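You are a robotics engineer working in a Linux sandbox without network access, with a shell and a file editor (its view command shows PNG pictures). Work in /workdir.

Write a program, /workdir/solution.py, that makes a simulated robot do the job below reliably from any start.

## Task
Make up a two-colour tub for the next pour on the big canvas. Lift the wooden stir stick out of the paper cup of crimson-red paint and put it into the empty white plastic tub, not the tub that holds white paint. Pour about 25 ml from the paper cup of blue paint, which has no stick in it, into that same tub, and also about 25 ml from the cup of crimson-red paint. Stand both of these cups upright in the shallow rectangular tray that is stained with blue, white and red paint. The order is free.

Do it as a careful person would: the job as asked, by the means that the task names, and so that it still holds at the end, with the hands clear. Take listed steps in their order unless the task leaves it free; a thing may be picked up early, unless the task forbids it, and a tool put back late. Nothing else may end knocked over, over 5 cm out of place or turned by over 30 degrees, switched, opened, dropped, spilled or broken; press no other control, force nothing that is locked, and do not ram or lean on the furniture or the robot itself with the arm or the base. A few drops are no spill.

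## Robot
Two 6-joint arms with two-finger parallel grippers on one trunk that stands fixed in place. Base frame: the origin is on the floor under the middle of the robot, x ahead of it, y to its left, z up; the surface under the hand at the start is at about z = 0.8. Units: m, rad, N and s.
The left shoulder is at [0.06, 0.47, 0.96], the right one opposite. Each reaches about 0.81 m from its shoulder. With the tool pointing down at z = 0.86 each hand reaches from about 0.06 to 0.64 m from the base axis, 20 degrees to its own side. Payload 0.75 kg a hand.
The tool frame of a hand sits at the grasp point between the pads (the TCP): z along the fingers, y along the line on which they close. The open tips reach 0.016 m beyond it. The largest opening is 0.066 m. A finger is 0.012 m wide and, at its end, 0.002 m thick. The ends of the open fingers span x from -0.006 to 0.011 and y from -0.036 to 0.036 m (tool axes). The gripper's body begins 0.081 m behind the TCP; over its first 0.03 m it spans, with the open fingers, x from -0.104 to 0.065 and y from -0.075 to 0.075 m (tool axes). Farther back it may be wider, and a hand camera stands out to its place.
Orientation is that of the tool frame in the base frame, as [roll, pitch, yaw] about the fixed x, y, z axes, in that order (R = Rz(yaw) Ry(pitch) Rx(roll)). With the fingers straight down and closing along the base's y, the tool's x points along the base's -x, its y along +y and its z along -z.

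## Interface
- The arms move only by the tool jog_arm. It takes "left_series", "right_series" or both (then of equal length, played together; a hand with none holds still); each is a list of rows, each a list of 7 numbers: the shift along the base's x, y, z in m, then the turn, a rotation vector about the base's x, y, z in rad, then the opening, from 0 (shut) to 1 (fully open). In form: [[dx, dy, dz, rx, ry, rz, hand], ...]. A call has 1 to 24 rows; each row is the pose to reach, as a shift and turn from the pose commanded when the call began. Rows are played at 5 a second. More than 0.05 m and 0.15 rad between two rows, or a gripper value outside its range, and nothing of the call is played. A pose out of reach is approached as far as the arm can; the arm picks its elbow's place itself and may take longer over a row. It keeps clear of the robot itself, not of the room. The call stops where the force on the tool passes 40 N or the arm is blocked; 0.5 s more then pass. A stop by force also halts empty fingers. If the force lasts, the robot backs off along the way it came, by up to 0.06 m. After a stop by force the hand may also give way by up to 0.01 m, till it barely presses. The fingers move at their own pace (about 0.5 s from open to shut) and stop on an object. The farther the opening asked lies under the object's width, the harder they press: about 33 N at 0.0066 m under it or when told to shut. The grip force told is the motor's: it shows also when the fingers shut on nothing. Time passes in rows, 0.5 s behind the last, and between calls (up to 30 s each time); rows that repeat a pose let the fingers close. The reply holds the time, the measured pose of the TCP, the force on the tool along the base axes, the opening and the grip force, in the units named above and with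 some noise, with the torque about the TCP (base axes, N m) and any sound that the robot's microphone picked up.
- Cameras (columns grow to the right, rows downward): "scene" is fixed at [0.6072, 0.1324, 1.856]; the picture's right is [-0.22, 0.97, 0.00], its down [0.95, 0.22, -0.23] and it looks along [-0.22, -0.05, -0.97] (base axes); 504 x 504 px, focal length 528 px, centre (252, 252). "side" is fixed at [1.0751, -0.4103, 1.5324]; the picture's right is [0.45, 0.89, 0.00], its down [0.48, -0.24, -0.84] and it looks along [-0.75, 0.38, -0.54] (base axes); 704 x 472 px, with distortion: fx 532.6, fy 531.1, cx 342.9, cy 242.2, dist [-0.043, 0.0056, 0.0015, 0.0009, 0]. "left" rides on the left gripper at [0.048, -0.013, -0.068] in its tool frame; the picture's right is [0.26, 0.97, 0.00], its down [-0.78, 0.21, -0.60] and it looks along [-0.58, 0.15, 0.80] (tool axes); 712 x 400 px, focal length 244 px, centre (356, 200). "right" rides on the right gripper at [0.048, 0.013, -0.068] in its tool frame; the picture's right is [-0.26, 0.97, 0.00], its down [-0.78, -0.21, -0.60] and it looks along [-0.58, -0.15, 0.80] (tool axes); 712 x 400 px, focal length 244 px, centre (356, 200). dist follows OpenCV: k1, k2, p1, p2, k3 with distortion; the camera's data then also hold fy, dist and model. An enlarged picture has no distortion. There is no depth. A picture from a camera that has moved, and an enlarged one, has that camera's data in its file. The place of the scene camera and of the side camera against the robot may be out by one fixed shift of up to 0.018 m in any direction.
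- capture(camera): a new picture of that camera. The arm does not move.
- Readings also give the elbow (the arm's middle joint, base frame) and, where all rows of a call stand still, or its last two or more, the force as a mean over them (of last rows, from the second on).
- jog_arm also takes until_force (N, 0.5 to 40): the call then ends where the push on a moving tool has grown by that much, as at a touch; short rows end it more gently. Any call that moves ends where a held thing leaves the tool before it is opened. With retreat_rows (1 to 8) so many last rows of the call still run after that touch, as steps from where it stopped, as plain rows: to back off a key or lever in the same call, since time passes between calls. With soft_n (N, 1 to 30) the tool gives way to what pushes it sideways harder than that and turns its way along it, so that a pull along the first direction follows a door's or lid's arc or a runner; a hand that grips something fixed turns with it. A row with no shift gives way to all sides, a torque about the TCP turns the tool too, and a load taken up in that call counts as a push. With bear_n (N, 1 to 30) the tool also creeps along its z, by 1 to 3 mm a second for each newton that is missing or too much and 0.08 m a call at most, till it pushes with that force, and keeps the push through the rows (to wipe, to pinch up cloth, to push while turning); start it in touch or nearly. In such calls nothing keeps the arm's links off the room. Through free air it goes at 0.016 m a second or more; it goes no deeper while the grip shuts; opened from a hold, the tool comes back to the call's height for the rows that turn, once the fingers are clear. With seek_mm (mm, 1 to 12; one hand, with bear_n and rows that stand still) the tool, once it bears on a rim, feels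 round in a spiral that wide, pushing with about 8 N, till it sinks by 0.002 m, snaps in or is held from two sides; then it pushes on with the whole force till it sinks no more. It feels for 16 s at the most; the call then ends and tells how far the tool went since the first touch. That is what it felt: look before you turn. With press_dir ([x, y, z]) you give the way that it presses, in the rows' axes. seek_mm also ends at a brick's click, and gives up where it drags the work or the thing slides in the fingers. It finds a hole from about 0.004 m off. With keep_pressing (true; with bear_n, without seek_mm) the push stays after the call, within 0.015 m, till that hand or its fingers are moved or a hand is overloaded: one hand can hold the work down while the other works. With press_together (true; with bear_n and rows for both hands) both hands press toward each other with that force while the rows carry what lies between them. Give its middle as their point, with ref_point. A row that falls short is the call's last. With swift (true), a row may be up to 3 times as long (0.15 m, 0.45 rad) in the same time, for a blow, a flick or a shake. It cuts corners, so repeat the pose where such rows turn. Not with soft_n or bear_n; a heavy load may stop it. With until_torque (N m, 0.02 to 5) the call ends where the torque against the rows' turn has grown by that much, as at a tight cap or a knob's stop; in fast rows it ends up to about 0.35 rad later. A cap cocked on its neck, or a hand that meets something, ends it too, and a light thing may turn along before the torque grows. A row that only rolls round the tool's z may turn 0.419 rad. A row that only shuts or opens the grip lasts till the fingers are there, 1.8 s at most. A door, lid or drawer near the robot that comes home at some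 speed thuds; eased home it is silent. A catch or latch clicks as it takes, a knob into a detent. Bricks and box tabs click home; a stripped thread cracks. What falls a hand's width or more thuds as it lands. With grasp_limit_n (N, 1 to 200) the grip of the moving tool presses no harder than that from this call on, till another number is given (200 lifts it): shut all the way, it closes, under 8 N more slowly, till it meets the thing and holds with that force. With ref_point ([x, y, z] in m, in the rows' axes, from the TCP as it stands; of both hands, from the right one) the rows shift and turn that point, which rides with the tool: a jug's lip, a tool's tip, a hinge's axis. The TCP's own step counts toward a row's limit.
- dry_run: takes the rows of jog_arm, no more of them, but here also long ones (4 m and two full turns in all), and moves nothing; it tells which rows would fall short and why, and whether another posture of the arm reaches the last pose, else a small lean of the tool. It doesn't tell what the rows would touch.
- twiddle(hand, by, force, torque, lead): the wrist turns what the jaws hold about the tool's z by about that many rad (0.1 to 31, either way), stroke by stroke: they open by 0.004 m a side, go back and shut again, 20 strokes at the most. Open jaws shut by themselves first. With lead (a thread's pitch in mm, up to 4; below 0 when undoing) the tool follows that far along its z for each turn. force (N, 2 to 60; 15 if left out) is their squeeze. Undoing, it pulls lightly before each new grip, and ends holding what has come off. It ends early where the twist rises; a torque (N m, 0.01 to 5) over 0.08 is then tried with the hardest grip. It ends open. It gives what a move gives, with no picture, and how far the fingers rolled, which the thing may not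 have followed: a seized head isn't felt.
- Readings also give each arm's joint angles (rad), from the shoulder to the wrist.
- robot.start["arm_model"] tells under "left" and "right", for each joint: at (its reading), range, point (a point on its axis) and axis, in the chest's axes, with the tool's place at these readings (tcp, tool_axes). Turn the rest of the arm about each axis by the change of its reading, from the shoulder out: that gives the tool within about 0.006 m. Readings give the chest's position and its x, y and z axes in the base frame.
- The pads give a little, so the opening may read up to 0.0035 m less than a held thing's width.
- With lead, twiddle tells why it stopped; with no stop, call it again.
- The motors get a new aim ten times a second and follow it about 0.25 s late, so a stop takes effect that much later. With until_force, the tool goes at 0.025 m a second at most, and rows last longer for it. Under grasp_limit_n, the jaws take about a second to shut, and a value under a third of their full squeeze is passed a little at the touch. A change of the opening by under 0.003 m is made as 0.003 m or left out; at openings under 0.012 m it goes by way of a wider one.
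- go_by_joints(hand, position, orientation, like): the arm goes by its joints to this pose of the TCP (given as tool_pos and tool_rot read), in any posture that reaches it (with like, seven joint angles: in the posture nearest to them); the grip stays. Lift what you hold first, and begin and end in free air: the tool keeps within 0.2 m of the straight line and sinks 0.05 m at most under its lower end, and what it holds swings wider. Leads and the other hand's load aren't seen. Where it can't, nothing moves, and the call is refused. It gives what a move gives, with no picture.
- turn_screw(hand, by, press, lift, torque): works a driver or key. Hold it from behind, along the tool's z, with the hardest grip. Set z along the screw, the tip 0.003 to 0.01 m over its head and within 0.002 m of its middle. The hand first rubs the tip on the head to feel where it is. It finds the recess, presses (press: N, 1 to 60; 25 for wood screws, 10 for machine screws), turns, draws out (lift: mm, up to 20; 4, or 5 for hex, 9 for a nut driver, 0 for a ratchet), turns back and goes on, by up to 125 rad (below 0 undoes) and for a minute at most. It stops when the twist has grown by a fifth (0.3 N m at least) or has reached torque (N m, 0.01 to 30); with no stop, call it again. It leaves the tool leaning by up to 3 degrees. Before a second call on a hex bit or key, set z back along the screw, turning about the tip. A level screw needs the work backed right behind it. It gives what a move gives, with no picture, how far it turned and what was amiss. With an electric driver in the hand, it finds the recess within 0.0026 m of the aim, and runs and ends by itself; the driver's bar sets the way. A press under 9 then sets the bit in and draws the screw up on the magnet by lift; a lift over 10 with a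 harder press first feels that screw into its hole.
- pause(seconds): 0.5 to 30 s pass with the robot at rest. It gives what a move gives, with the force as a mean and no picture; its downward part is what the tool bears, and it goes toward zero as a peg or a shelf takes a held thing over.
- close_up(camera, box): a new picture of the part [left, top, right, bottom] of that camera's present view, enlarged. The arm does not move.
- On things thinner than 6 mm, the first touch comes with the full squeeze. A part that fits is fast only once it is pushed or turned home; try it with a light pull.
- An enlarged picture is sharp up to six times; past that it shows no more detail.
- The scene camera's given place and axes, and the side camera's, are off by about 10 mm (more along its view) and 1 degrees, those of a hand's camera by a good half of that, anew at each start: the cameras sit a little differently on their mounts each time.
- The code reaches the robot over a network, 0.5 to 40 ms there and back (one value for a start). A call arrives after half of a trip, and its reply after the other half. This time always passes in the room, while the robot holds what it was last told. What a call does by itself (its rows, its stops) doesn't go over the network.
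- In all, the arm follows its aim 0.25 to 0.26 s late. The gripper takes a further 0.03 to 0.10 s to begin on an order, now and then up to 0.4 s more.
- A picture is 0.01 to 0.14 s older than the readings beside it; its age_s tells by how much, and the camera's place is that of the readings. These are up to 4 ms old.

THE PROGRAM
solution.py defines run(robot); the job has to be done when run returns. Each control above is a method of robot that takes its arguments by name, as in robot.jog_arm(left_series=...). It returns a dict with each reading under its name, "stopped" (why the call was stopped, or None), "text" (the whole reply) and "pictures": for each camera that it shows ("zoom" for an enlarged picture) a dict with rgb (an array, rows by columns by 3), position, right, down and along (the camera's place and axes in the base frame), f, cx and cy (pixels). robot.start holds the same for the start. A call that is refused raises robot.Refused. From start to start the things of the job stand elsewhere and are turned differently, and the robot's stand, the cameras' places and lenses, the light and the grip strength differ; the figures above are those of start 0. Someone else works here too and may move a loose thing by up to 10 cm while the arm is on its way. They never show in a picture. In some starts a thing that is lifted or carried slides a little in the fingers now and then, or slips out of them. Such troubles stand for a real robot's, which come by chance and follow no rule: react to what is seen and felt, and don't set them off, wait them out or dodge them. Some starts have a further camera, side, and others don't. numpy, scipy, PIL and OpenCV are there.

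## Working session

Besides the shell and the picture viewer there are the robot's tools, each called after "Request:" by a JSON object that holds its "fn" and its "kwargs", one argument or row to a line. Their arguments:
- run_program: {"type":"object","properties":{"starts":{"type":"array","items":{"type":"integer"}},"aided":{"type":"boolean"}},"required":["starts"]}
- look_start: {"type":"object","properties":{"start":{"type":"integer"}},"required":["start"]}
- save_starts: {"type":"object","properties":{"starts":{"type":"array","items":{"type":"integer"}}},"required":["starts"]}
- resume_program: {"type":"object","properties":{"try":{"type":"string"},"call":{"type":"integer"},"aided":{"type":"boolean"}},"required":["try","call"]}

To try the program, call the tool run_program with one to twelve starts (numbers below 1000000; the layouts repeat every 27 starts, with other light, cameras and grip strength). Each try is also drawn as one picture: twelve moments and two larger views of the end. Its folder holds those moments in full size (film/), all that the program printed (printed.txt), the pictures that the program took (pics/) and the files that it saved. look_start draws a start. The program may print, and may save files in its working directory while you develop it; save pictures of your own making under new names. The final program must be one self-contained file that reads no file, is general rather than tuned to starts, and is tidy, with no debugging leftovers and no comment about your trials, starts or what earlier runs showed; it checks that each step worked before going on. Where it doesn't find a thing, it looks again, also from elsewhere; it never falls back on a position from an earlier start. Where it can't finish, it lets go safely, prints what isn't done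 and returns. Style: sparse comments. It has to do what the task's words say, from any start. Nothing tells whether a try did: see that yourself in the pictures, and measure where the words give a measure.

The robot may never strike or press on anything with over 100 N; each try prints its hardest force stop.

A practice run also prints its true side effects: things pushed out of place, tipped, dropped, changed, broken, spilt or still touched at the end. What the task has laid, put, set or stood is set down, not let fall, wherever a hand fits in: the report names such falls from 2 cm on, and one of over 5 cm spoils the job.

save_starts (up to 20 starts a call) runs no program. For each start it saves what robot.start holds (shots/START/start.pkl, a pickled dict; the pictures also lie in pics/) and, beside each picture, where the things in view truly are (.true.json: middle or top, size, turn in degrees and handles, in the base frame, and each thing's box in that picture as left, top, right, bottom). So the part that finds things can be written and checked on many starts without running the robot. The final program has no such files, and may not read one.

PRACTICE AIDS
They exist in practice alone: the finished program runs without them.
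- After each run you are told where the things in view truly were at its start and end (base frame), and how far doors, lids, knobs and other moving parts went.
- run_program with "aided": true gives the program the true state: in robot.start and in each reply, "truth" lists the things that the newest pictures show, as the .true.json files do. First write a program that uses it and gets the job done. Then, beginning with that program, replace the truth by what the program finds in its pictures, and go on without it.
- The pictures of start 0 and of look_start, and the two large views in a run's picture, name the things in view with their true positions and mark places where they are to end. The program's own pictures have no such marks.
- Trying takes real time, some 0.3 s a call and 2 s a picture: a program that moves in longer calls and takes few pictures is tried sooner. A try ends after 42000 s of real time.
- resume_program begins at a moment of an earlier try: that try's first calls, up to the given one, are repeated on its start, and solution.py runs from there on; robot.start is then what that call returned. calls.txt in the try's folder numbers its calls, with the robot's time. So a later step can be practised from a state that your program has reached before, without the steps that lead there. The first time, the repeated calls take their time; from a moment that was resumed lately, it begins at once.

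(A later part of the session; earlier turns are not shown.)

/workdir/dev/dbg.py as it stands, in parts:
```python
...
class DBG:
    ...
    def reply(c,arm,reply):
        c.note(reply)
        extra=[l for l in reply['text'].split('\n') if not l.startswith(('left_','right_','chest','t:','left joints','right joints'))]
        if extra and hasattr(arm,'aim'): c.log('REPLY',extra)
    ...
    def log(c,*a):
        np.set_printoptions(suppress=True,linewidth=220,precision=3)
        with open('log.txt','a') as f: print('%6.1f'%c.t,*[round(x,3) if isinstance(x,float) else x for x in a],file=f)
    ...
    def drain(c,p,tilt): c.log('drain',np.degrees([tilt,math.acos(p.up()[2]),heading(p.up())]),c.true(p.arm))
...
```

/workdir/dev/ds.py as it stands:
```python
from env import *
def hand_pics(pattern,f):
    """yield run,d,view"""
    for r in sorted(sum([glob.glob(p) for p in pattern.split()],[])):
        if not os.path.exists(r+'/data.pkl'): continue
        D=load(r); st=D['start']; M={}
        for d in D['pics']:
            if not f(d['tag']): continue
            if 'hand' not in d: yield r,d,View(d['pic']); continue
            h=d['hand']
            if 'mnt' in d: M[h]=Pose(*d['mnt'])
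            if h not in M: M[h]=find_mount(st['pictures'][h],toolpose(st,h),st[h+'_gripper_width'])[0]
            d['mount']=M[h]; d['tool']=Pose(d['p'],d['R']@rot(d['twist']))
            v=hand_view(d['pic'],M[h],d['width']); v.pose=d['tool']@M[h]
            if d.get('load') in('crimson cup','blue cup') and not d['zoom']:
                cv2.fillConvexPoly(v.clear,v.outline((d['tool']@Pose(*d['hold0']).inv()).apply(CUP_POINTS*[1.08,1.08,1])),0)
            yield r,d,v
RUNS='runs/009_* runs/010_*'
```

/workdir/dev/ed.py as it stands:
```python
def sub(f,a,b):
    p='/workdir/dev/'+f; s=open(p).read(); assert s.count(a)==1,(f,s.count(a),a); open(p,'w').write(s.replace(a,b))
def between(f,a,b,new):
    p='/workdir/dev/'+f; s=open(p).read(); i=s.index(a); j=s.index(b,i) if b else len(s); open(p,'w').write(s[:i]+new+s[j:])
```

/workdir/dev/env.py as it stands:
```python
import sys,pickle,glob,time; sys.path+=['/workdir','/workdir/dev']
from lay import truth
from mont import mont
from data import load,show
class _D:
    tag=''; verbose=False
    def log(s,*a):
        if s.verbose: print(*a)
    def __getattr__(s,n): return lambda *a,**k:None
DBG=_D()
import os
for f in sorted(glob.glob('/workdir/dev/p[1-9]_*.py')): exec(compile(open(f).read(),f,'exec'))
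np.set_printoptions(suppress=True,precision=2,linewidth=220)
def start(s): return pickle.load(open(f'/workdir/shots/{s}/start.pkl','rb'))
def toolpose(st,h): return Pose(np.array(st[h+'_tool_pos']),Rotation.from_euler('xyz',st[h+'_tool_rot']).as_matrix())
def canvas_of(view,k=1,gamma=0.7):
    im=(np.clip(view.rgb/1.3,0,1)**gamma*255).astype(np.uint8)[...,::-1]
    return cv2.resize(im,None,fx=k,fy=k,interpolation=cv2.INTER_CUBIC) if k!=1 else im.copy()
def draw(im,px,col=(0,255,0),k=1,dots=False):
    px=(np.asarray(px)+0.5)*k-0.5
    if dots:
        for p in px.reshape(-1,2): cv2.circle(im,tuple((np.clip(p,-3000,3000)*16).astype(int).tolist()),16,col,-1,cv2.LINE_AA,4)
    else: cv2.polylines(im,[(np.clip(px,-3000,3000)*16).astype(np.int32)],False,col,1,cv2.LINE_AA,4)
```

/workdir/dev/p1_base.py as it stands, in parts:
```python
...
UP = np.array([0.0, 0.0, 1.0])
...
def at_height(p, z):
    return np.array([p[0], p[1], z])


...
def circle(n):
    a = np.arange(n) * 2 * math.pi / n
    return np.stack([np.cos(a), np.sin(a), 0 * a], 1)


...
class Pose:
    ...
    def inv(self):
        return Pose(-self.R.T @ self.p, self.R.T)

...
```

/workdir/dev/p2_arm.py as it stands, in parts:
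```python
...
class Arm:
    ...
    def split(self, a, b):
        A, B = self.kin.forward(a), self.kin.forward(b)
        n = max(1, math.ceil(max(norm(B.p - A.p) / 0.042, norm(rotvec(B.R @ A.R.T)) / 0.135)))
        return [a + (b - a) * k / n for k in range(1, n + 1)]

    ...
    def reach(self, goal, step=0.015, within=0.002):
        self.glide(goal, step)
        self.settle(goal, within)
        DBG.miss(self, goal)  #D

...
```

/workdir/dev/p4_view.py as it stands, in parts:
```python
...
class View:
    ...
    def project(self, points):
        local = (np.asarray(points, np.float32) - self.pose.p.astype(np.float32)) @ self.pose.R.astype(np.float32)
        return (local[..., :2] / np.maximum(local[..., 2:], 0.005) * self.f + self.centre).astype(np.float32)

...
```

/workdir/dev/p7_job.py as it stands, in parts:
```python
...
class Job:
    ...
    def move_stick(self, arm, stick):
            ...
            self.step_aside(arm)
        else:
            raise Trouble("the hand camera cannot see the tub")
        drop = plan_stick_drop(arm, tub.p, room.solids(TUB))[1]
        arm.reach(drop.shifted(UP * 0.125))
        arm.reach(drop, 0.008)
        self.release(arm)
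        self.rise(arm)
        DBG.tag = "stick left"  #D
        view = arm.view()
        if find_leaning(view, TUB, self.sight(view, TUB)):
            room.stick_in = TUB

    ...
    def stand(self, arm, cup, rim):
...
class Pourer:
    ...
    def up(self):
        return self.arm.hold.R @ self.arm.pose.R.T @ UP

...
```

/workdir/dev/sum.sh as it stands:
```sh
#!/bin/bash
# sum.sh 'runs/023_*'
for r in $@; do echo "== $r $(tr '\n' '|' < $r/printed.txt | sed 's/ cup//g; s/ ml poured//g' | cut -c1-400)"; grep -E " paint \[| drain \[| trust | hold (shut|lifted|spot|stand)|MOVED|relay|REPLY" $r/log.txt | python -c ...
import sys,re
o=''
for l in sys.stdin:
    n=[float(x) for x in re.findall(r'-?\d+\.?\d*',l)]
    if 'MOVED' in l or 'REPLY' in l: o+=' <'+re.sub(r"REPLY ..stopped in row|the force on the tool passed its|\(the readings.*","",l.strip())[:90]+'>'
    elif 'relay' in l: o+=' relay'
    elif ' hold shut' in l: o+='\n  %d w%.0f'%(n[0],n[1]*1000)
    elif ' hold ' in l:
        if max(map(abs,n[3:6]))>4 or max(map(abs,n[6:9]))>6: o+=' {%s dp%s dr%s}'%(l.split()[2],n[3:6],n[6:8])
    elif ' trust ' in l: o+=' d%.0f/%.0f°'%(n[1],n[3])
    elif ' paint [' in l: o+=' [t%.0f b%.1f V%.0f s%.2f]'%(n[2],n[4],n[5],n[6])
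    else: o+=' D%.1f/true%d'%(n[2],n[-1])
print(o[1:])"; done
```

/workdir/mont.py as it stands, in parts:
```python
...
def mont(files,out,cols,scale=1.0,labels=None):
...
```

Request:
{"fn": "run_program", "kwargs": {
  "starts": [1,17,18,19,20,21],
  "aided": true
}}

```text
start 1: the program ran to its end; ended at 856 s after 428 calls; force stops 10, the hardest at 53 N; side effects: none; picture: runs/025_start1/film.png
truly, at the start (base frame, m): magenta stir stick middle [0.675, 0.238, 0.867], turned 148.0 degrees; used mixing tub middle [0.363, 0.124, 0.854], turned 66.0 degrees; blue paint cup middle [0.397, -0.014, 0.839], turned 158.0 degrees; drip tray middle [0.52, 0.15, 0.811], turned 90.0 degrees; magenta paint cup middle [0.693, 0.227, 0.839], turned 90.0 degrees; blue stir stick middle [0.39, -0.15, 0.801], turned 90.0 degrees; airbrush trigger middle [0.512, 0.315, 0.811], slid to -0.0 (shut 0.0, open 0.003); airbrush middle [0.522, 0.342, 0.808], turned 179.0 degrees
truly, at the end (base frame, m): magenta stir stick middle [0.371, 0.119, 0.862], turned 126.0 degrees; used mixing tub middle [0.381, 0.115, 0.854], turned 71.0 degrees; blue paint cup middle [0.51, 0.099, 0.843], turned 96.0 degrees; drip tray middle [0.52, 0.15, 0.811], turned 90.0 degrees; magenta paint cup middle [0.516, 0.181, 0.843], turned 41.0 degrees; white stir stick middle [0.427, -0.441, 0.861], turned 109.0 degrees; white paint tub middle [0.43, -0.45, 0.854], turned 90.0 degrees; white paint bottle cap middle [0.368, -0.87, 0.951], turned 130.0 degrees
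truly, parts that move: airbrush trigger slides from 0 (shut) to 3 (open) mm: -0 at the start, -0 to -0 on the way, -0 at the end
the right arm was stopped: stopped in row 2 (right hand): the force on the tool passed its limit at 40 N (the readings are from after the stop); the commanded pose is now the measured one
the right arm was stopped: stopped in row 2 (right hand): the force on the tool passed its limit at 40 N (the readings are from after the stop); the commanded pose is now the measured one
the right arm was stopped: stopped in row 2 (right hand): the force on the tool passed its limit at 40 N (the readings are from after the stop); the commanded pose is now the measured one
the right arm was stopped: stopped in row 2 (right hand): the force on the tool passed its limit at 40 N (the readings are from after the stop); the commanded pose is now the measured one
cannot see how the blue cup sits in the hand
the right arm was stopped: stopped in row 2 (right hand): the force on the tool passed its limit at 53 N (the readings are from after the stop); the commanded pose is now the measured one
the right arm was stopped: stopped in row 2 (right hand): the force on the tool passed its limit at 47 N (the readings are from after the stop); the commanded pose is now the measured one
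the right arm was stopped: stopped in row 2 (right hand): the force on the tool passed its limit at 46 N (the readings are from after the stop); the commanded pose is now the measured one
the right arm was stopped: stopped in row 1 (right hand): the force on the tool passed its limit at 40 N (the readings are from after the stop); the commanded pose is now the measured one
blue cup: 21.7 ml poured
blue cup: 21.4 ml poured
blue cup: 28.4 ml poured
cannot see how the crimson cup sits in the hand
the left arm was stopped: stopped in row 2 (left hand): the force on the tool passed its limit at 40 N (the readings are from after the stop); the commanded pose is now the measured one
the left arm was stopped: stopped in row 2 (left hand): the force on the tool passed its limit at 40 N (the readings are from after the stop); the commanded pose is now the measured one
the crimson cup does not sit well in the fingers
crimson cup: 25.5 ml poured
Done.

start 17: the program ran to its end; ended at 807 s after 303 calls; force stops 0; side effects: none; picture: runs/025_start17/film.png
truly, at the start (base frame, m): magenta stir stick middle [0.675, 0.238, 0.867], turned 148.0 degrees; used mixing tub middle [0.337, 0.086, 0.854], turned 82.0 degrees; blue paint cup middle [0.463, -0.092, 0.839], turned 125.0 degrees; drip tray middle [0.52, 0.15, 0.811], turned 90.0 degrees; magenta paint cup middle [0.693, 0.227, 0.839], turned 90.0 degrees; airbrush trigger middle [0.512, 0.315, 0.811], slid to -0.0 (shut 0.0, open 0.003); airbrush middle [0.522, 0.342, 0.808], turned 179.0 degrees; blue stir stick middle [0.39, -0.15, 0.801], turned 90.0 degrees; upturned paper cup middle [0.654, 0.122, 0.839], turned -50.0 degrees
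truly, at the end (base frame, m): magenta stir stick middle [0.334, 0.095, 0.861], turned 128.0 degrees; used mixing tub middle [0.337, 0.086, 0.854], turned 82.0 degrees; blue paint cup middle [0.544, 0.106, 0.843], turned 111.0 degrees; drip tray middle [0.521, 0.15, 0.811], turned 90.0 degrees; magenta paint cup middle [0.522, 0.2, 0.843], turned 74.0 degrees; white paint tub middle [0.43, -0.45, 0.854], turned 90.0 degrees; white paint bottle cap middle [0.368, -0.87, 0.951], turned 130.0 degrees
truly, parts that move: airbrush trigger slides from 0 (shut) to 3 (open) mm: -0 at the start, -0 to -0 on the way, -0 at the end
the blue cup does not sit well in the fingers
blue cup: 26.0 ml poured
crimson cup: 18.4 ml poured
crimson cup: 21.4 ml poured
crimson cup: 20.7 ml poured
crimson cup: 21.2 ml poured
Not done: pouring from the crimson cup

start 18: the program ran to its end; ended at 1937 s after 761 calls; force stops 1, the hardest at 40 N; side effects: none; picture: runs/025_start18/film.png
truly, at the start (base frame, m): magenta stir stick middle [0.675, 0.239, 0.867], turned 148.0 degrees; used mixing tub middle [0.337, 0.147, 0.854], turned 101.0 degrees; blue paint cup middle [0.514, -0.099, 0.839], turned -102.0 degrees; drip tray middle [0.52, 0.15, 0.811], turned 90.0 degrees; magenta paint cup middle [0.693, 0.227, 0.839], turned 90.0 degrees; blue stir stick middle [0.39, -0.15, 0.801], turned 90.0 degrees; airbrush trigger middle [0.512, 0.315, 0.811], slid to -0.0 (shut 0.0, open 0.003); airbrush middle [0.522, 0.342, 0.808], turned 179.0 degrees; upturned paper cup middle [0.654, 0.122, 0.839], turned -50.0 degrees
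truly, at the end (base frame, m): magenta stir stick middle [0.332, 0.154, 0.861], turned 131.0 degrees; used mixing tub middle [0.337, 0.147, 0.854], turned 101.0 degrees; blue paint cup middle [0.511, 0.084, 0.843], turned -98.0 degrees; drip tray middle [0.521, 0.149, 0.811], turned 90.0 degrees; magenta paint cup middle [0.726, 0.196, 0.839], turned 75.0 degrees; upturned paper cup middle [0.654, 0.122, 0.839], turned -50.0 degrees; airbrush trigger middle [0.512, 0.315, 0.811], slid to -0.0 (shut 0.0, open 0.003); airbrush middle [0.522, 0.342, 0.808], turned 179.0 degrees; violet stir stick middle [0.884, 0.268, 0.867], turned 167.0 degrees; violet paint cup middle [0.905, 0.263, 0.839], turned 90.0 degrees; white stir stick middle [0.427, -0.441, 0.861], turned 109.0 degrees; white paint tub middle [0.43, -0.45, 0.854], turned 90.0 degrees; purple stir stick middle [0.989, 0.246, 0.866], turned 154.0 degrees; white paint bottle cap middle [0.368, -0.87, 0.951], turned 130.0 degrees; purple paint cup middle [1.009, 0.236, 0.839], turned 90.0 degrees; large wet canvas middle [0.85, -0.15, 0.893], turned 90.0 degrees
truly, parts that move: airbrush trigger slides from 0 (shut) to 3 (open) mm: -0 at the start, -0 to -0 on the way, -0 at the end
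the hand camera cannot see the empty tub
the hand camera cannot see the empty tub
the hand camera cannot see the empty tub
the hand camera cannot see the empty tub
the hand camera cannot see the empty tub
the hand camera cannot see the empty tub
the hand camera cannot see the empty tub
the hand camera cannot see the empty tub
the hand camera cannot see the empty tub
the hand camera cannot see the empty tub
the hand camera cannot see the empty tub
blue cup: 21.4 ml poured
blue cup: 26.5 ml poured
the left arm was stopped: stopped in row 2 (left hand): the force on the tool passed its limit at 40 N (the readings are from after the stop); the commanded pose is now the measured one
the left arm cannot follow this path
the left arm cannot follow this path
Not done: pouring from the crimson cup; standing the crimson cup in the tray

start 19: the program ran to its end; ended at 518 s after 209 calls; force stops 1, the hardest at 40 N; side effects: none; picture: runs/025_start19/film.png
truly, at the start (base frame, m): magenta stir stick middle [0.675, 0.238, 0.867], turned 148.0 degrees; used mixing tub middle [0.361, 0.096, 0.854], turned 28.0 degrees; blue paint cup middle [0.527, -0.111, 0.839], turned 149.0 degrees; drip tray middle [0.52, 0.15, 0.811], turned 90.0 degrees; magenta paint cup middle [0.693, 0.227, 0.839], turned 90.0 degrees; blue stir stick middle [0.39, -0.15, 0.801], turned 90.0 degrees
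truly, at the end (base frame, m): magenta stir stick middle [0.36, 0.106, 0.861], turned 121.0 degrees; used mixing tub middle [0.361, 0.096, 0.854], turned 28.0 degrees; blue paint cup middle [0.543, 0.116, 0.843], turned 133.0 degrees; drip tray middle [0.52, 0.15, 0.811], turned 90.0 degrees; magenta paint cup middle [0.513, 0.203, 0.843], turned 72.0 degrees; white stir stick middle [0.427, -0.441, 0.861], turned 109.0 degrees; white paint tub middle [0.43, -0.45, 0.854], turned 90.0 degrees; white paint bottle cap middle [0.368, -0.87, 0.951], turned 130.0 degrees
truly, parts that move: airbrush trigger slides from 0 (shut) to 3 (open) mm: -0 at the start, -0 to -0 on the way, -0 at the end
blue cup: 22.6 ml poured
the left arm was stopped: stopped in row 3 (left hand): the force on the tool passed its limit at 40 N (the readings are from after the stop); the commanded pose is now the measured one
the left arm cannot follow this path
crimson cup: 16.9 ml poured
crimson cup: 23.0 ml poured
Done.

start 20: the program ran to its end; ended at 492 s after 224 calls; force stops 0; side effects: none; picture: runs/025_start20/film.png
truly, at the start (base frame, m): magenta stir stick middle [0.675, 0.288, 0.867], turned 148.0 degrees; used mixing tub middle [0.341, 0.32, 0.854], turned -177.0 degrees; blue paint cup middle [0.548, -0.039, 0.839], turned 7.0 degrees; drip tray middle [0.504, 0.185, 0.811], turned -98.0 degrees; magenta paint cup middle [0.693, 0.277, 0.839], turned 90.0 degrees; white stir stick middle [0.427, -0.391, 0.861], turned 109.0 degrees; white paint tub middle [0.43, -0.4, 0.854], turned 90.0 degrees; airbrush middle [0.522, 0.392, 0.808], turned 179.0 degrees; white paint bottle cap middle [0.368, -0.82, 0.951], turned 130.0 degrees
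truly, at the end (base frame, m): magenta stir stick middle [0.351, 0.317, 0.862], turned 148.0 degrees; used mixing tub middle [0.362, 0.317, 0.854], turned -176.0 degrees; blue paint cup middle [0.5, 0.137, 0.843], turned 30.0 degrees; drip tray middle [0.505, 0.185, 0.811], turned -98.0 degrees; magenta paint cup middle [0.511, 0.239, 0.843], turned -41.0 degrees; white paint bottle cap middle [0.368, -0.82, 0.951], turned 130.0 degrees; white stir stick middle [0.427, -0.391, 0.861], turned 109.0 degrees; white paint tub middle [0.43, -0.4, 0.854], turned 90.0 degrees; white paint bottle middle [0.368, -0.82, 0.878], turned 130.0 degrees; turquoise paint bottle cap middle [0.38, -0.902, 0.951], turned 116.0 degrees
truly, parts that move: airbrush trigger slides from 0 (shut) to 3 (open) mm: -0 at the start, -0 to -0 on the way, -0 at the end
the blue cup does not sit well in the fingers
blue cup: 22.6 ml poured
crimson cup: 32.8 ml poured
Done.

start 21: the program ran to its end; ended at 489 s after 201 calls; force stops 0; side effects: none; picture: runs/025_start21/film.png
truly, at the start (base frame, m): magenta stir stick middle [0.675, 0.238, 0.867], turned 148.0 degrees; used mixing tub middle [0.358, 0.125, 0.854], turned 133.0 degrees; blue paint cup middle [0.458, -0.088, 0.839], turned -1.0 degrees; drip tray middle [0.52, 0.15, 0.811], turned 90.0 degrees; magenta paint cup middle [0.693, 0.227, 0.839], turned 90.0 degrees; blue stir stick middle [0.39, -0.15, 0.801], turned 90.0 degrees; airbrush middle [0.522, 0.342, 0.808], turned 179.0 degrees; upturned paper cup middle [0.654, 0.122, 0.839], turned -50.0 degrees
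truly, at the end (base frame, m): magenta stir stick middle [0.355, 0.135, 0.862], turned 132.0 degrees; used mixing tub middle [0.358, 0.125, 0.854], turned 133.0 degrees; blue paint cup middle [0.539, 0.109, 0.843], turned -13.0 degrees; drip tray middle [0.521, 0.149, 0.811], turned 90.0 degrees; magenta paint cup middle [0.515, 0.206, 0.843], turned 43.0 degrees; white stir stick middle [0.427, -0.441, 0.861], turned 109.0 degrees; white paint tub middle [0.43, -0.45, 0.854], turned 90.0 degrees; white paint bottle cap middle [0.368, -0.87, 0.951], turned 130.0 degrees
truly, parts that move: airbrush trigger slides from 0 (shut) to 3 (open) mm: -0 at the start, -0 to -0 on the way, -0 at the end
blue cup: 27.6 ml poured
crimson cup: 21.8 ml poured
crimson cup: 25.7 ml poured
Done.
```

```bash
cd /workdir; sed -i 's/l.strip()\[:130\]/re.sub(r"REPLY ..stopped in row|the force on the tool passed its|\\(the readings.*","",l.strip())[:90]/' dev/sum.sh; bash dev/sum.sh runs/025_* | grep -v '^==' | cut -c1-520
```

```text
dev/sum.sh: line 8: the: command not found
dev/sum.sh: line 8: (the: command not found
  File "<string>", line 6
    if 'MOVED' in l or 'REPLY' in l: o+=' <'+re.sub(rREPLY
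                                                   ^
SyntaxError: '(' was never closed
dev/sum.sh: line 8: the: command not found
dev/sum.sh: line 8: (the: command not found
  File "<string>", line 6
    if 'MOVED' in l or 'REPLY' in l: o+=' <'+re.sub(rREPLY
                                                   ^
SyntaxError: '(' was never closed
dev/sum.sh: line 8: the: command not found
dev/sum.sh: line 8: (the: command not found
  File "<string>", line 6
    if 'MOVED' in l or 'REPLY' in l: o+=' <'+re.sub(rREPLY
                                                   ^
SyntaxError: '(' was never closed
dev/sum.sh: line 8: the: command not found
dev/sum.sh: line 8: (the: command not found
  File "<string>", line 6
    if 'MOVED' in l or 'REPLY' in l: o+=' <'+re.sub(rREPLY
                                                   ^
SyntaxError: '(' was never closed
dev/sum.sh: line 8: the: command not found
dev/sum.sh: line 8: (the: command not found
  File "<string>", line 6
    if 'MOVED' in l or 'REPLY' in l: o+=' <'+re.sub(rREPLY
                                                   ^
SyntaxError: '(' was never closed
dev/sum.sh: line 8: the: command not found
dev/sum.sh: line 8: (the: command not found
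  File "<string>", line 6
    if 'MOVED' in l or 'REPLY' in l: o+=' <'+re.sub(rREPLY
                                                   ^
SyntaxError: '(' was never closed
```

```bash
cd /workdir; for s in 1 18 19; do echo == $s; grep -B5 -A1 "REPLY" runs/025_start$s/log.txt | grep -vE "find |survey" | cut -c1-150 | head -14; done; grep -h " lip " runs/025_*/log.txt | awk '{printf "%s ",$3}'
```

```text
== 1
 158.5 trust 29.23 1.493 8.58
 161.2 hold lifted w 0.006 sure 0.953 dp [-0.7  0.5  1.8] dr [-0.1 -3.4  0. ] ([0.395, -0.016, 0.87], 5)
 161.2 trust 27.999 1.231 3.443
 161.2 stand [ 0.33  -0.105  0.878] 0.981
 165.2 hold stand w 0.006 sure 0.955 dp [ 0.1 -0.6 -0.5] dr [-0.  -2.6 -0. ] ([0.323, -0.104, 0.88], 8)
 171.7 REPLY ['stops so far: 1, the hardest at 40 N', 'stopped in row 2 (right hand): the force on the tool passed its limit at 40 N (the readings are
 171.7 TROUBLE the right arm was stopped: stopped in row 2 (right hand): the force on the tool passed its limit at 40 N (the readings are from after t
 175.2 REPLY ['stops so far: 1, the hardest at 40 N']
 175.2 hold stand w 0.007 sure 0.936 dp [ 1.  -1.  -3.4] dr [-0.   3.6 -0. ] ([0.404, -0.028, 0.862], 2)
 177.2 REPLY ['stops so far: 1, the hardest at 40 N']
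 178.2 REPLY ['stops so far: 1, the hardest at 40 N']
 179.1 REPLY ['stops so far: 1, the hardest at 40 N']
 180.0 REPLY ['stops so far: 1, the hardest at 40 N']
 181.1 REPLY ['stops so far: 1, the hardest at 40 N']
== 18
1790.2 hold pour blue cup w 0.004 sure 0.962 dp [ 1.3 -0.2 -1.5] dr [-0.   3.2 -0. ] ([0.272, 0.131, 0.961], 46)
1790.2 paint [ 54.399  53.503 -90.382  62.909] 38.493 0.296
1803.5 stand [0.508 0.102 0.881] 0.938
1809.2 hold stand w 0.004 sure 0.978 dp [-1.9  0.9  0.8] dr [-0.1 -5.3  0. ] ([0.508, 0.095, 0.877], 7)
1818.7 REPLY ['stops so far: 1, the hardest at 40 N', 'stopped in row 2 (left hand): the force on the tool passed its limit at 40 N (the readings are 
1818.7 TROUBLE the left arm was stopped: stopped in row 2 (left hand): the force on the tool passed its limit at 40 N (the readings are from after the
1821.8 REPLY ['stops so far: 1, the hardest at 40 N']
1821.8 hold stand w 0.004 sure 0.953 dp [-1.2  0.5 -1.4] dr [-0.1 -3.   0. ] ([0.471, -0.025, 0.869], 10)
1824.2 REPLY ['stops so far: 1, the hardest at 40 N']
1825.5 REPLY ['stops so far: 1, the hardest at 40 N']
1827.5 REPLY ['stops so far: 1, the hardest at 40 N']
1830.4 REPLY ['stops so far: 1, the hardest at 40 N']
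1835.8 REPLY ['stops so far: 1, the hardest at 40 N']
--
== 19
 314.9 hold shut w 0.006 sure 0.957 dp [0.1 1.4 2.9] dr [ 1.7  0.6 -0. ] ([0.696, 0.226, 0.84], 1)
 314.9 trust 22.894 2.936 1.834
 317.6 hold lifted w 0.006 sure 0.98 dp [ 0.1  0.2 -0.4] dr [-0.1 -0.5  0. ] ([0.695, 0.225, 0.872], 1)
 317.6 trust 23.35 -0.457 0.495
 317.6 pour 0.998
 319.4 REPLY ['stops so far: 1, the hardest at 40 N', 'stopped in row 3 (left hand): the force on the tool passed its limit at 40 N (the readings are 
 319.4 TROUBLE the left arm was stopped: stopped in row 3 (left hand): the force on the tool passed its limit at 40 N (the readings are from after the
 321.5 REPLY ['stops so far: 1, the hardest at 40 N']
 322.8 REPLY ['stops so far: 1, the hardest at 40 N']
 326.4 REPLY ['stops so far: 1, the hardest at 40 N']
 331.1 REPLY ['stops so far: 1, the hardest at 40 N']
--
 331.1 leaning empty tub [0.335 0.151 0.918] 120.0 0.98
 331.1 serve crimson cup 0.315
0.0 0.0 0.0 0.0 0.0 0.58 0.571 0.857 0.857 0.857 0.857 0.713 0.568 0.475 0.575 0.604 0.582 0.0 0.0 0.0 0.0 0.674 0.618 0.569 0.0 0.0 0.0 0.0 0.0 
```

```bash
cd /workdir; cat > dev/sum.py <<'E'
import sys,re
for r in sys.argv[1:]:
    o='== '+r[5:]
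    for l in open(r+'/log.txt'):
        n=[float(x) for x in re.findall(r'-?\d+\.?\d*',l)]
        if 'MOVED' in l: o+=' <'+l.strip()[:120]+'>'
        elif 'TROUBLE' in l: o+=' !%d '%n[0]+re.sub(r'the |cup ','',l.split('TROUBLE ')[1].strip())[:26]
        elif ' relay ' in l: o+=' relay'
        elif ' hold shut' in l: o+='\n  %d w%.0f'%(n[0],n[1]*1000)
        elif ' hold ' in l:
            if max(map(abs,n[3:6]))>4 or max(map(abs,n[6:9]))>7: o+=' {%s dp%s dr%s}'%(l.split()[2],n[3:6],n[7])
        elif ' trust ' in l and not o.endswith('°'): o+=' d%.0f/%.0f°'%(n[1],n[3])
        elif ' paint [' in l: o+=' [t%.0f V%.0f s%.1f]'%(n[2],n[5],n[6])
        elif ' drain [' in l: o+=' D%.1f'%n[2]+('/%d'%n[-1] if len(n)>5 else '')
        elif ' lip ' in l and n[1]>.5: o+=' L'
    print(o)
E
echo 'python dev/sum.py $@' > dev/sum.sh; python - <<'E'
import sys; sys.path.insert(0,'dev')
from ed import *
sub('dbg.py',"'left joints','right joints'))]","'left joints','right joints','stops so far'))]")
E
python dev/sum.py runs/025_start{1,17,19,20,21}; python dev/sum.py runs/025_start18 | tail -4; cat runs/025_start1/calls.txt | head -3 | cut -c1-200
```

```text
== 025_start1 <80.4 MOVED used mixing tub [0.365, 0.123, 0.854] 67.0 -> [0.381, 0.115, 0.854] 71.0 0 stick over> relay relay
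  158 w7 d29/9° !171 right arm was stopped: sto relay
  214 w6 d29/13° {lifted dp[0.3, -0.9, -0.7] dr-7.8} d31/8° !226 right arm was stopped: sto relay
  265 w7 d30/9° !278 right arm was stopped: sto relay
  316 w7 d31/11° !328 right arm was stopped: sto relay
  367 w7 d33/13° {lifted dp[0.4, 2.5, 20.0] dr13.5} !369 cannot see how blue sits i {stand dp[-4.1, 1.0, 19.8] dr5.8} <388.9 MOVED blue stir stick [0.39, -0.146, 0.801] 93.0 -> [0.399, -0.149, 0.801] 92.0 5 stand>
  432 w5 d26/6° [t21 V70 s0.4] [t45 V65 s0.5] D63.4/60 [t54 V41 s0.5] D64.5/61 [t54 V42 s0.5] D65.4/62 [t54 V35 s0.3]
  647 w5 d27/7° {lifted dp[-9.4, -2.2, 21.6] dr10.5} !649 cannot see how crimson sit {stand dp[-6.0, -0.4, 22.2] dr4.0}
  704 w3 d19/3° !704 crimson does not sit well 
  748 w5 d32/6° [t22 V100 s0.4] [t37 V100 s0.4] D52.9/54 [t45 V73 s0.4]
== 025_start17 relay relay
  135 w5 d28/2°
  183 w4 d28/4° {spot dp[-2.0, -2.2, 13.7] dr-2.8} d14/3° !194 blue does not sit well in 
  238 w4 d28/3° [t22 V62 s0.2] [t48 V65 s0.4] D63.3/65 [t55 V37 s0.4] relay
  366 w4 d17/4°
  411 w5 d27/3° [t21 V82 s0.6] [t43 V81 s0.7] D58.2/58 L L L [t49 V61 s0.7] D60.1/58 L L L [t49 V58 s0.6] D61.6/58 L L [t49 V58 s0.6] d32/6° {pour dp[0.0, -1.2, 4.1] dr-3.5} [t22 V69 s0.3] [t46 V64 s0.7] D56.7/57 L L L [t47 V63 s0.7]
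== 025_start19 relay relay
  141 w6 d31/3°
  183 w4 d29/4° [t22 V59 s0.4] [t49 V54 s0.4] D67.1/64 [t58 V30 s0.2]
  314 w6 d23/2° !319 left arm was stopped: stop
  348 w6 d23/2° [t22 V100 s0.6] [t36 V96 s0.6] D53.9/54 [t45 V78 s0.7] D56.1/56 L L L [t46 V72 s0.7]
== 025_start20 <80.4 MOVED used mixing tub [0.341, 0.32, 0.854] -177.0 -> [0.357, 0.316, 0.854] -176.0 0 stick over> relay relay
  164 w5 d26/2° !164 blue does not sit well in  relay
  206 w5 d30/3°
  254 w5 d31/2° [t22 V53 s0.3] [t51 V52 s0.4] D67.7/66 [t58 V28 s0.3]
  383 w6 d30/3° {spot dp[-2.0, -0.5, 0.6] dr-7.3} d31/8° [t21 V93 s0.6] [t39 V84 s0.5] D57.0/56 [t48 V49 s0.3]
== 025_start21 relay relay
  168 w5 d29/3°
  211 w5 d29/3° [t21 V69 s0.3] [t46 V71 s0.5] D62.0/63 [t52 V42 s0.4] <336.1 MOVED magenta paint cup [0.691, 0.228, 0.839] 90.0 -> [0.697, 0.224, 0.843] 83.0 11 near>
  336 w4 d26/3° {pour dp[-0.0, 1.1, -0.6] dr-8.4} [t23 V78 s0.3] [t44 V71 s0.4] D61.3/59 [t52 V48 s0.3] D63.0/60 [t52 V44 s0.2]
== 025_start18 !130 hand camera cannot see emp !263 hand camera cannot see emp !397 hand camera cannot see emp !532 hand camera cannot see emp !661 hand camera cannot see emp <717.9 MOVED magenta paint cup [0.703, 0.219, 0.839] 84.0 -> [0.712, 0.212, 0.842] 79.0 8 near> !788 hand camera cannot see emp <801.9 MOVED magenta paint cup [0.715, 0.21, 0.839] 80.0 -> [0.707, 0.213, 0.841] 80.0 5 spot empty tub> !919 hand camera cannot see emp <978.8 MOVED magenta paint cup [0.709, 0.213, 0.839] 81.0 -> [0.716, 0.209, 0.841] 81.0 4 near> !1047 hand camera cannot see emp <1105.3 MOVED magenta paint cup [0.713, 0.21, 0.839] 80.0 -> [0.721, 0.204, 0.842] 78.0 7 near> !1174 hand camera cannot see emp <1238.9 MOVED magenta paint cup [0.719, 0.205, 0.839] 79.0 -> [0.726, 0.199, 0.841] 76.0 6 near> !1306 hand camera cannot see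 emp <1369.6 MOVED magenta paint cup [0.722, 0.2, 0.839] 77.0 -> [0.73, 0.194, 0.842] 75.0 6 near> !1440 hand camera cannot see emp relay relay
  1592 w6 d35/7°
  1639 w5 d37/4° [t22 V75 s0.4] [t45 V59 s0.3] D65.8/58 {pour dp[3.2, -0.2, -3.2] dr7.1} [t56 V36 s0.2] d43/1° [t22 V62 s0.1] [t48 V44 s0.2] D62.6/55 [t54 V38 s0.3] !1818 left arm was stopped: stop
  1866 w4 d32/8° relay !1911 left arm cannot follow thi relay !1933 left arm cannot follow thi
1 4.2 s jog_arm
2 4.2 s capture
3 9.3 s jog_arm
```

```bash
cd /workdir; cat > dev/a.py <<'E'
from ds import *
ims=[]
for r,d,v in hand_pics('runs/025_start17',lambda t:t.startswith('pour crim')):
    if not d['zoom']: continue
    hold=Pose(*d['hold0']); up=hold.R@d['tool'].R.T@UP
    im=canvas_of(v); x=int(v.project((d['tool']@hold.inv()).p)[0]); im=cv2.resize(im[:,max(0,x-330):x+190],(300,230))
    T=d['truth']['magenta paint cup']
    cv2.putText(im,'t%.0f %.1f/%d z%.3f w%.1f'%(d['t'],np.degrees(np.arccos(up[2])),T['tilt'],T['centre'][2],d['width']*1e3),(5,15),0,.5,(0,200,0),1); ims.append(im)
mont(ims[:15],'m1.png',5,1)
E
python dev/a.py
```

```text
(no output)
```

View /workdir/m1.png

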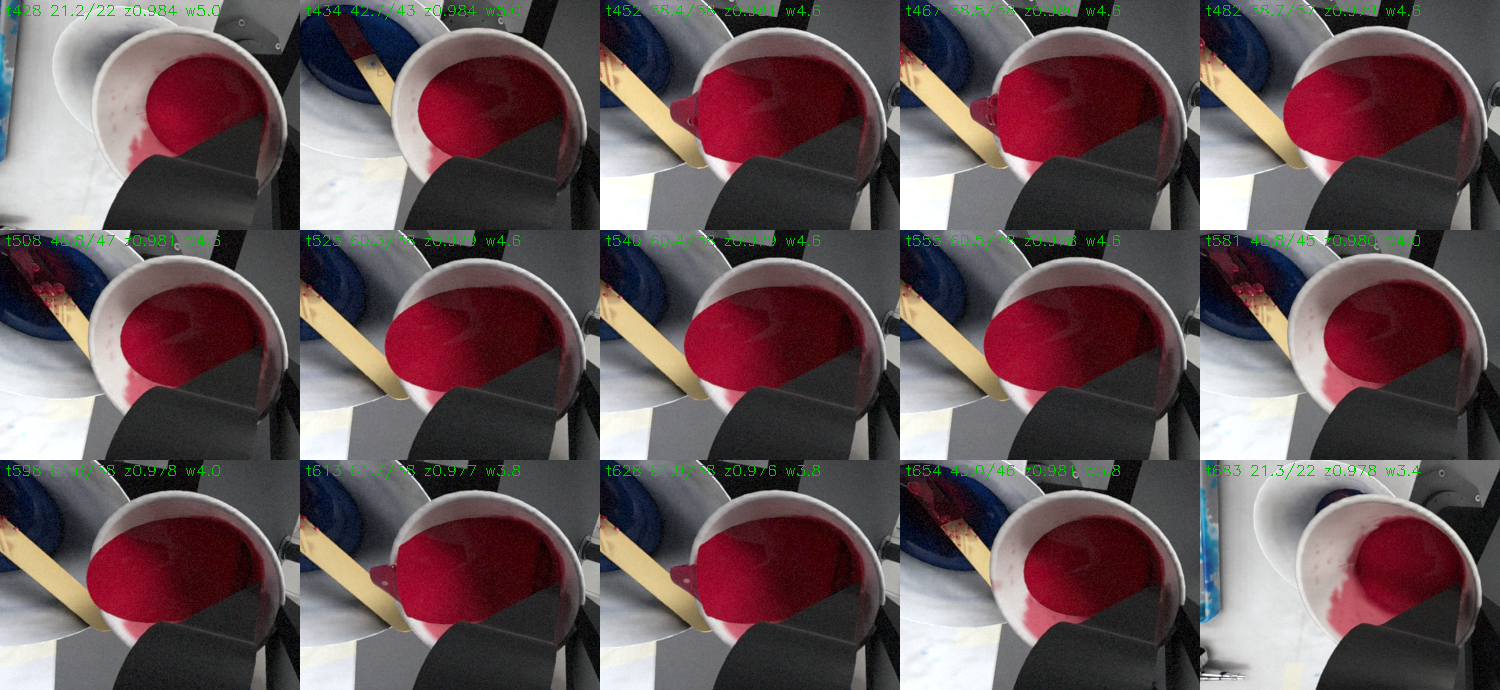

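```bash
cd /workdir; python dev/t_level.py 'runs/025_*' 2>&1 | grep -v '^$' | sed 's/ z-[0-9.]*//g; s/ml//g' | awk '{if ($1 ~ /^runs/) print $1; else {n=NF; s=""; for(i=(n>12?n-11:1);i<=n;i++) s=s" "$i; print s}}'; cat > dev/a.py <<'E'
from ds import *
ims=[]
for r,d,v in hand_pics('runs/025_start1 runs/025_start19 runs/025_start2? runs/025_start18',lambda t:t.startswith('pour')):
    if not d['zoom'] or 'hold' in d: continue
    hold=Pose(*d['hold0']); up=hold.R@d['tool'].R.T@UP
    im=canvas_of(v); x=int(v.project((d['tool']@hold.inv()).p)[0]); im=cv2.resize(im[:,max(0,x-330):x+190],(250,190))
    T=d['truth']['magenta paint cup' if 'crim' in d['load'] else 'blue paint cup']
    cv2.putText(im,'%s t%.0f %.1f/%d w%.1f'%(r[14:],d['t'],np.degrees(np.arccos(up[2])),T['tilt'],d['width']*1e3),(5,15),0,.5,(0,200,0),1); ims.append(im)
mont(ims[:24],'m1.png',6,1)
E
python dev/a.py
```

```text
runs/025_start1
 t344 0.0 t400 0.0 t631 26.5 t679 26.5 t722 26.5 t851 48.8
runs/025_start17
 t114 0.0 t160 0.0 t216 -0.6 t348 26.8 t393 26.8 t804 41.3
runs/025_start18
 t1537 0.0 t1569 0.5 t1614 -0.5 t1836 15.1 t1898 15.1 t1920 14.6
runs/025_start19
 t90 0.0 t123 -2.9 t164 -0.6 t299 10.0 t331 11.1 t516 30.1
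runs/025_start20
 t105 0.0 t140 1.2 t178 -1.2 t235 1.2 t367 20.1 t489 42.3
runs/025_start21
 t114 0.0 t147 -1.7 t191 0.0 t317 57.6 t485 74.0
```

View /workdir/m1.png

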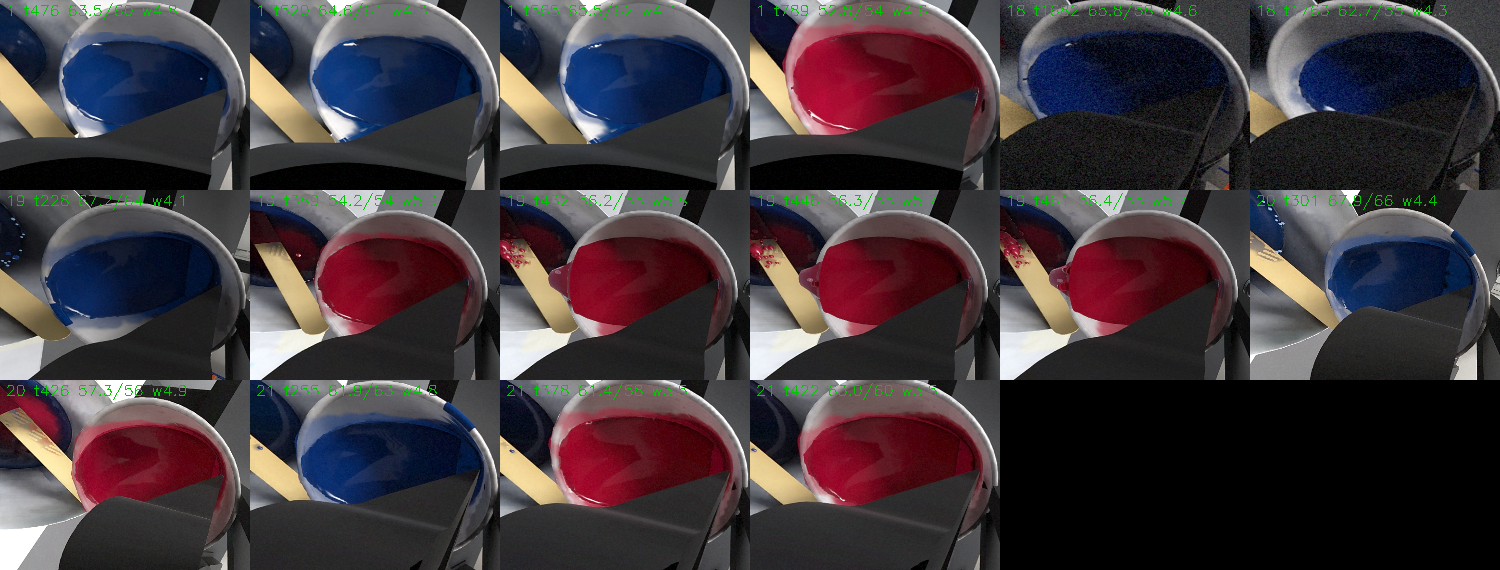

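```bash
cd /workdir
for s in 1 20; do awk '$1>50 && $1<95' runs/025_start$s/log.txt | cut -c1-140; echo; done; grep -E "calibrated|mount" runs/025_start{1,18,20}/log.txt | cut -c14-200; awk '$1>50 && $1<100' runs/025_start18/log.txt | grep "find empty" | cut -c1-100
```

```text
  56.5 in hand 1.0
  78.1 find empty tub [0.361 0.128 0.911] 0.91 True
  78.1 find blue cup [ 0.397 -0.009  0.88 ] 0.72 True
  80.4 MOVED used mixing tub [0.365, 0.123, 0.854] 67.0 -> [0.381, 0.115, 0.854] 71.0 0 stick over
  80.4 in hand 1.0
  80.4 find empty tub [0.377 0.118 0.915] 0.83 True
  91.6 find empty tub [0.378 0.12  0.915] 0.88 True
  91.6 leaning empty tub [0.34  0.162 0.925] 125.0 0.87

  55.8 in hand 1.0
  78.3 find empty tub [0.332 0.318 0.905] 0.81 True
  80.4 MOVED used mixing tub [0.341, 0.32, 0.854] -177.0 -> [0.357, 0.316, 0.854] -176.0 0 stick over
  80.4 in hand 1.0
  80.4 find empty tub [0.348 0.314 0.907] 0.75 True
  94.3 find empty tub [0.355 0.317 0.908] 0.8 True
  94.3 leaning empty tub [0.304 0.341 0.917] 148.0 0.91

t1/log.txt:   4.2 mount left [ 0.043 -0.011 -0.058] 0.926
t1/log.txt:   9.3 mount right [ 0.043  0.007 -0.07 ] 0.962
t1/log.txt:  26.7 calibrated [ 0.043 -0.091 -1.927] [-0.013  0.001] [[-2, 0, 3], [0, 0, -6], [-3, 1, 1], [-1, 2, 1], [2, -1, -6], [-2, -1, 1], [6, -3, -4], [9, -1, -3]]
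t1/log.txt: 132.4 calibrated [ -0.886 -10.444  -2.538] [ 0. -0.] [[-15, -22, -11], [2, 6, -3], [-1, 16, -2], [1, -1, -5], [0, 11, -2]]
t18/log.txt:   4.2 mount left [ 0.047 -0.008 -0.064] 0.956
t18/log.txt:   9.3 mount right [ 0.046  0.006 -0.065] 0.968
t18/log.txt:  28.3 calibrated [ 0.305 -1.602 -3.406] [-0.043 -0.01 ] [[-10, -6, 2], [0, 2, -3], [-6, 1, -4], [12, -9, -5], [0, 0, 1], [3, -6, -2], [10, 0, -1]]
t18/log.txt:1563.8 calibrated [ 2.862 -4.939 -2.625] [ 0. -0.] [[0, 3, -10], [0, -2, 2], [0, -2, -1], [1, 6, 0], [-6, 13, -5], [2, 2, 0]]
t20/log.txt:   3.8 mount left [ 0.049 -0.011 -0.071] 0.94
t20/log.txt:   8.6 mount right [ 0.056  0.013 -0.076] 0.971
t20/log.txt:  25.6 calibrated [ 0.018 -0.812 -1.168] [-0.008 -0.008] [[-3, 1, -2], [1, 1, 1], [0, -1, 0], [-9, -2, -2], [5, 1, -2], [1, 1, 1]]
t20/log.txt: 134.6 calibrated [2.603 0.005 1.069] [0. 0.] [[2, -2, 3], [-6, -1, -5], [1, 3, 4], [-1, -3, -2], [2, 2, 4], [-1, 3, 2]]
  83.5 find empty tub [0.326 0.163 0.904] 0.61 False
  89.9 find empty tub [0.317 0.14  0.912] 0.92 True
  98.2 find empty tub [0.323 0.162 0.901] 0.62 False
```

```bash
cd /workdir; cat > dev/a.py <<'E'
from ds import *
ims=[]
for run,tags,n in (('runs/025_start1',('spot empty','stick over','stick left'),3),('runs/025_start20',('spot empty','stick over','stick left'),3),('runs/025_start18',('near','spot empty'),3)):
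    k=0
    for r,d,v in hand_pics(run,lambda t:t.startswith(tags)):
        if 'hand' not in d or (d['tag']==last if k else False) and '18' not in run: continue
        last=d['tag']; im=canvas_of(v)
        if '18' in run and d['tag']=='near' and k: continue
        for nme,z,rad in (('used mixing tub',.908,.0535),('magenta paint cup',.878,.0355)):
            draw(im,v.project(at_height(d['truth'][nme]['centre'],z)+circle(30)*rad),(0,0,255),dots=True)
        cv2.putText(im,'%s t%.0f %s'%(r[14:],d['t'],d['tag']),(5,20),0,.7,(0,200,0),2); ims.append(cv2.resize(im,(534,300))); k+=1
        if k==n: break
mont(ims,'m1.png',3,1)
E
python dev/a.py
```

```text
(no output)
```

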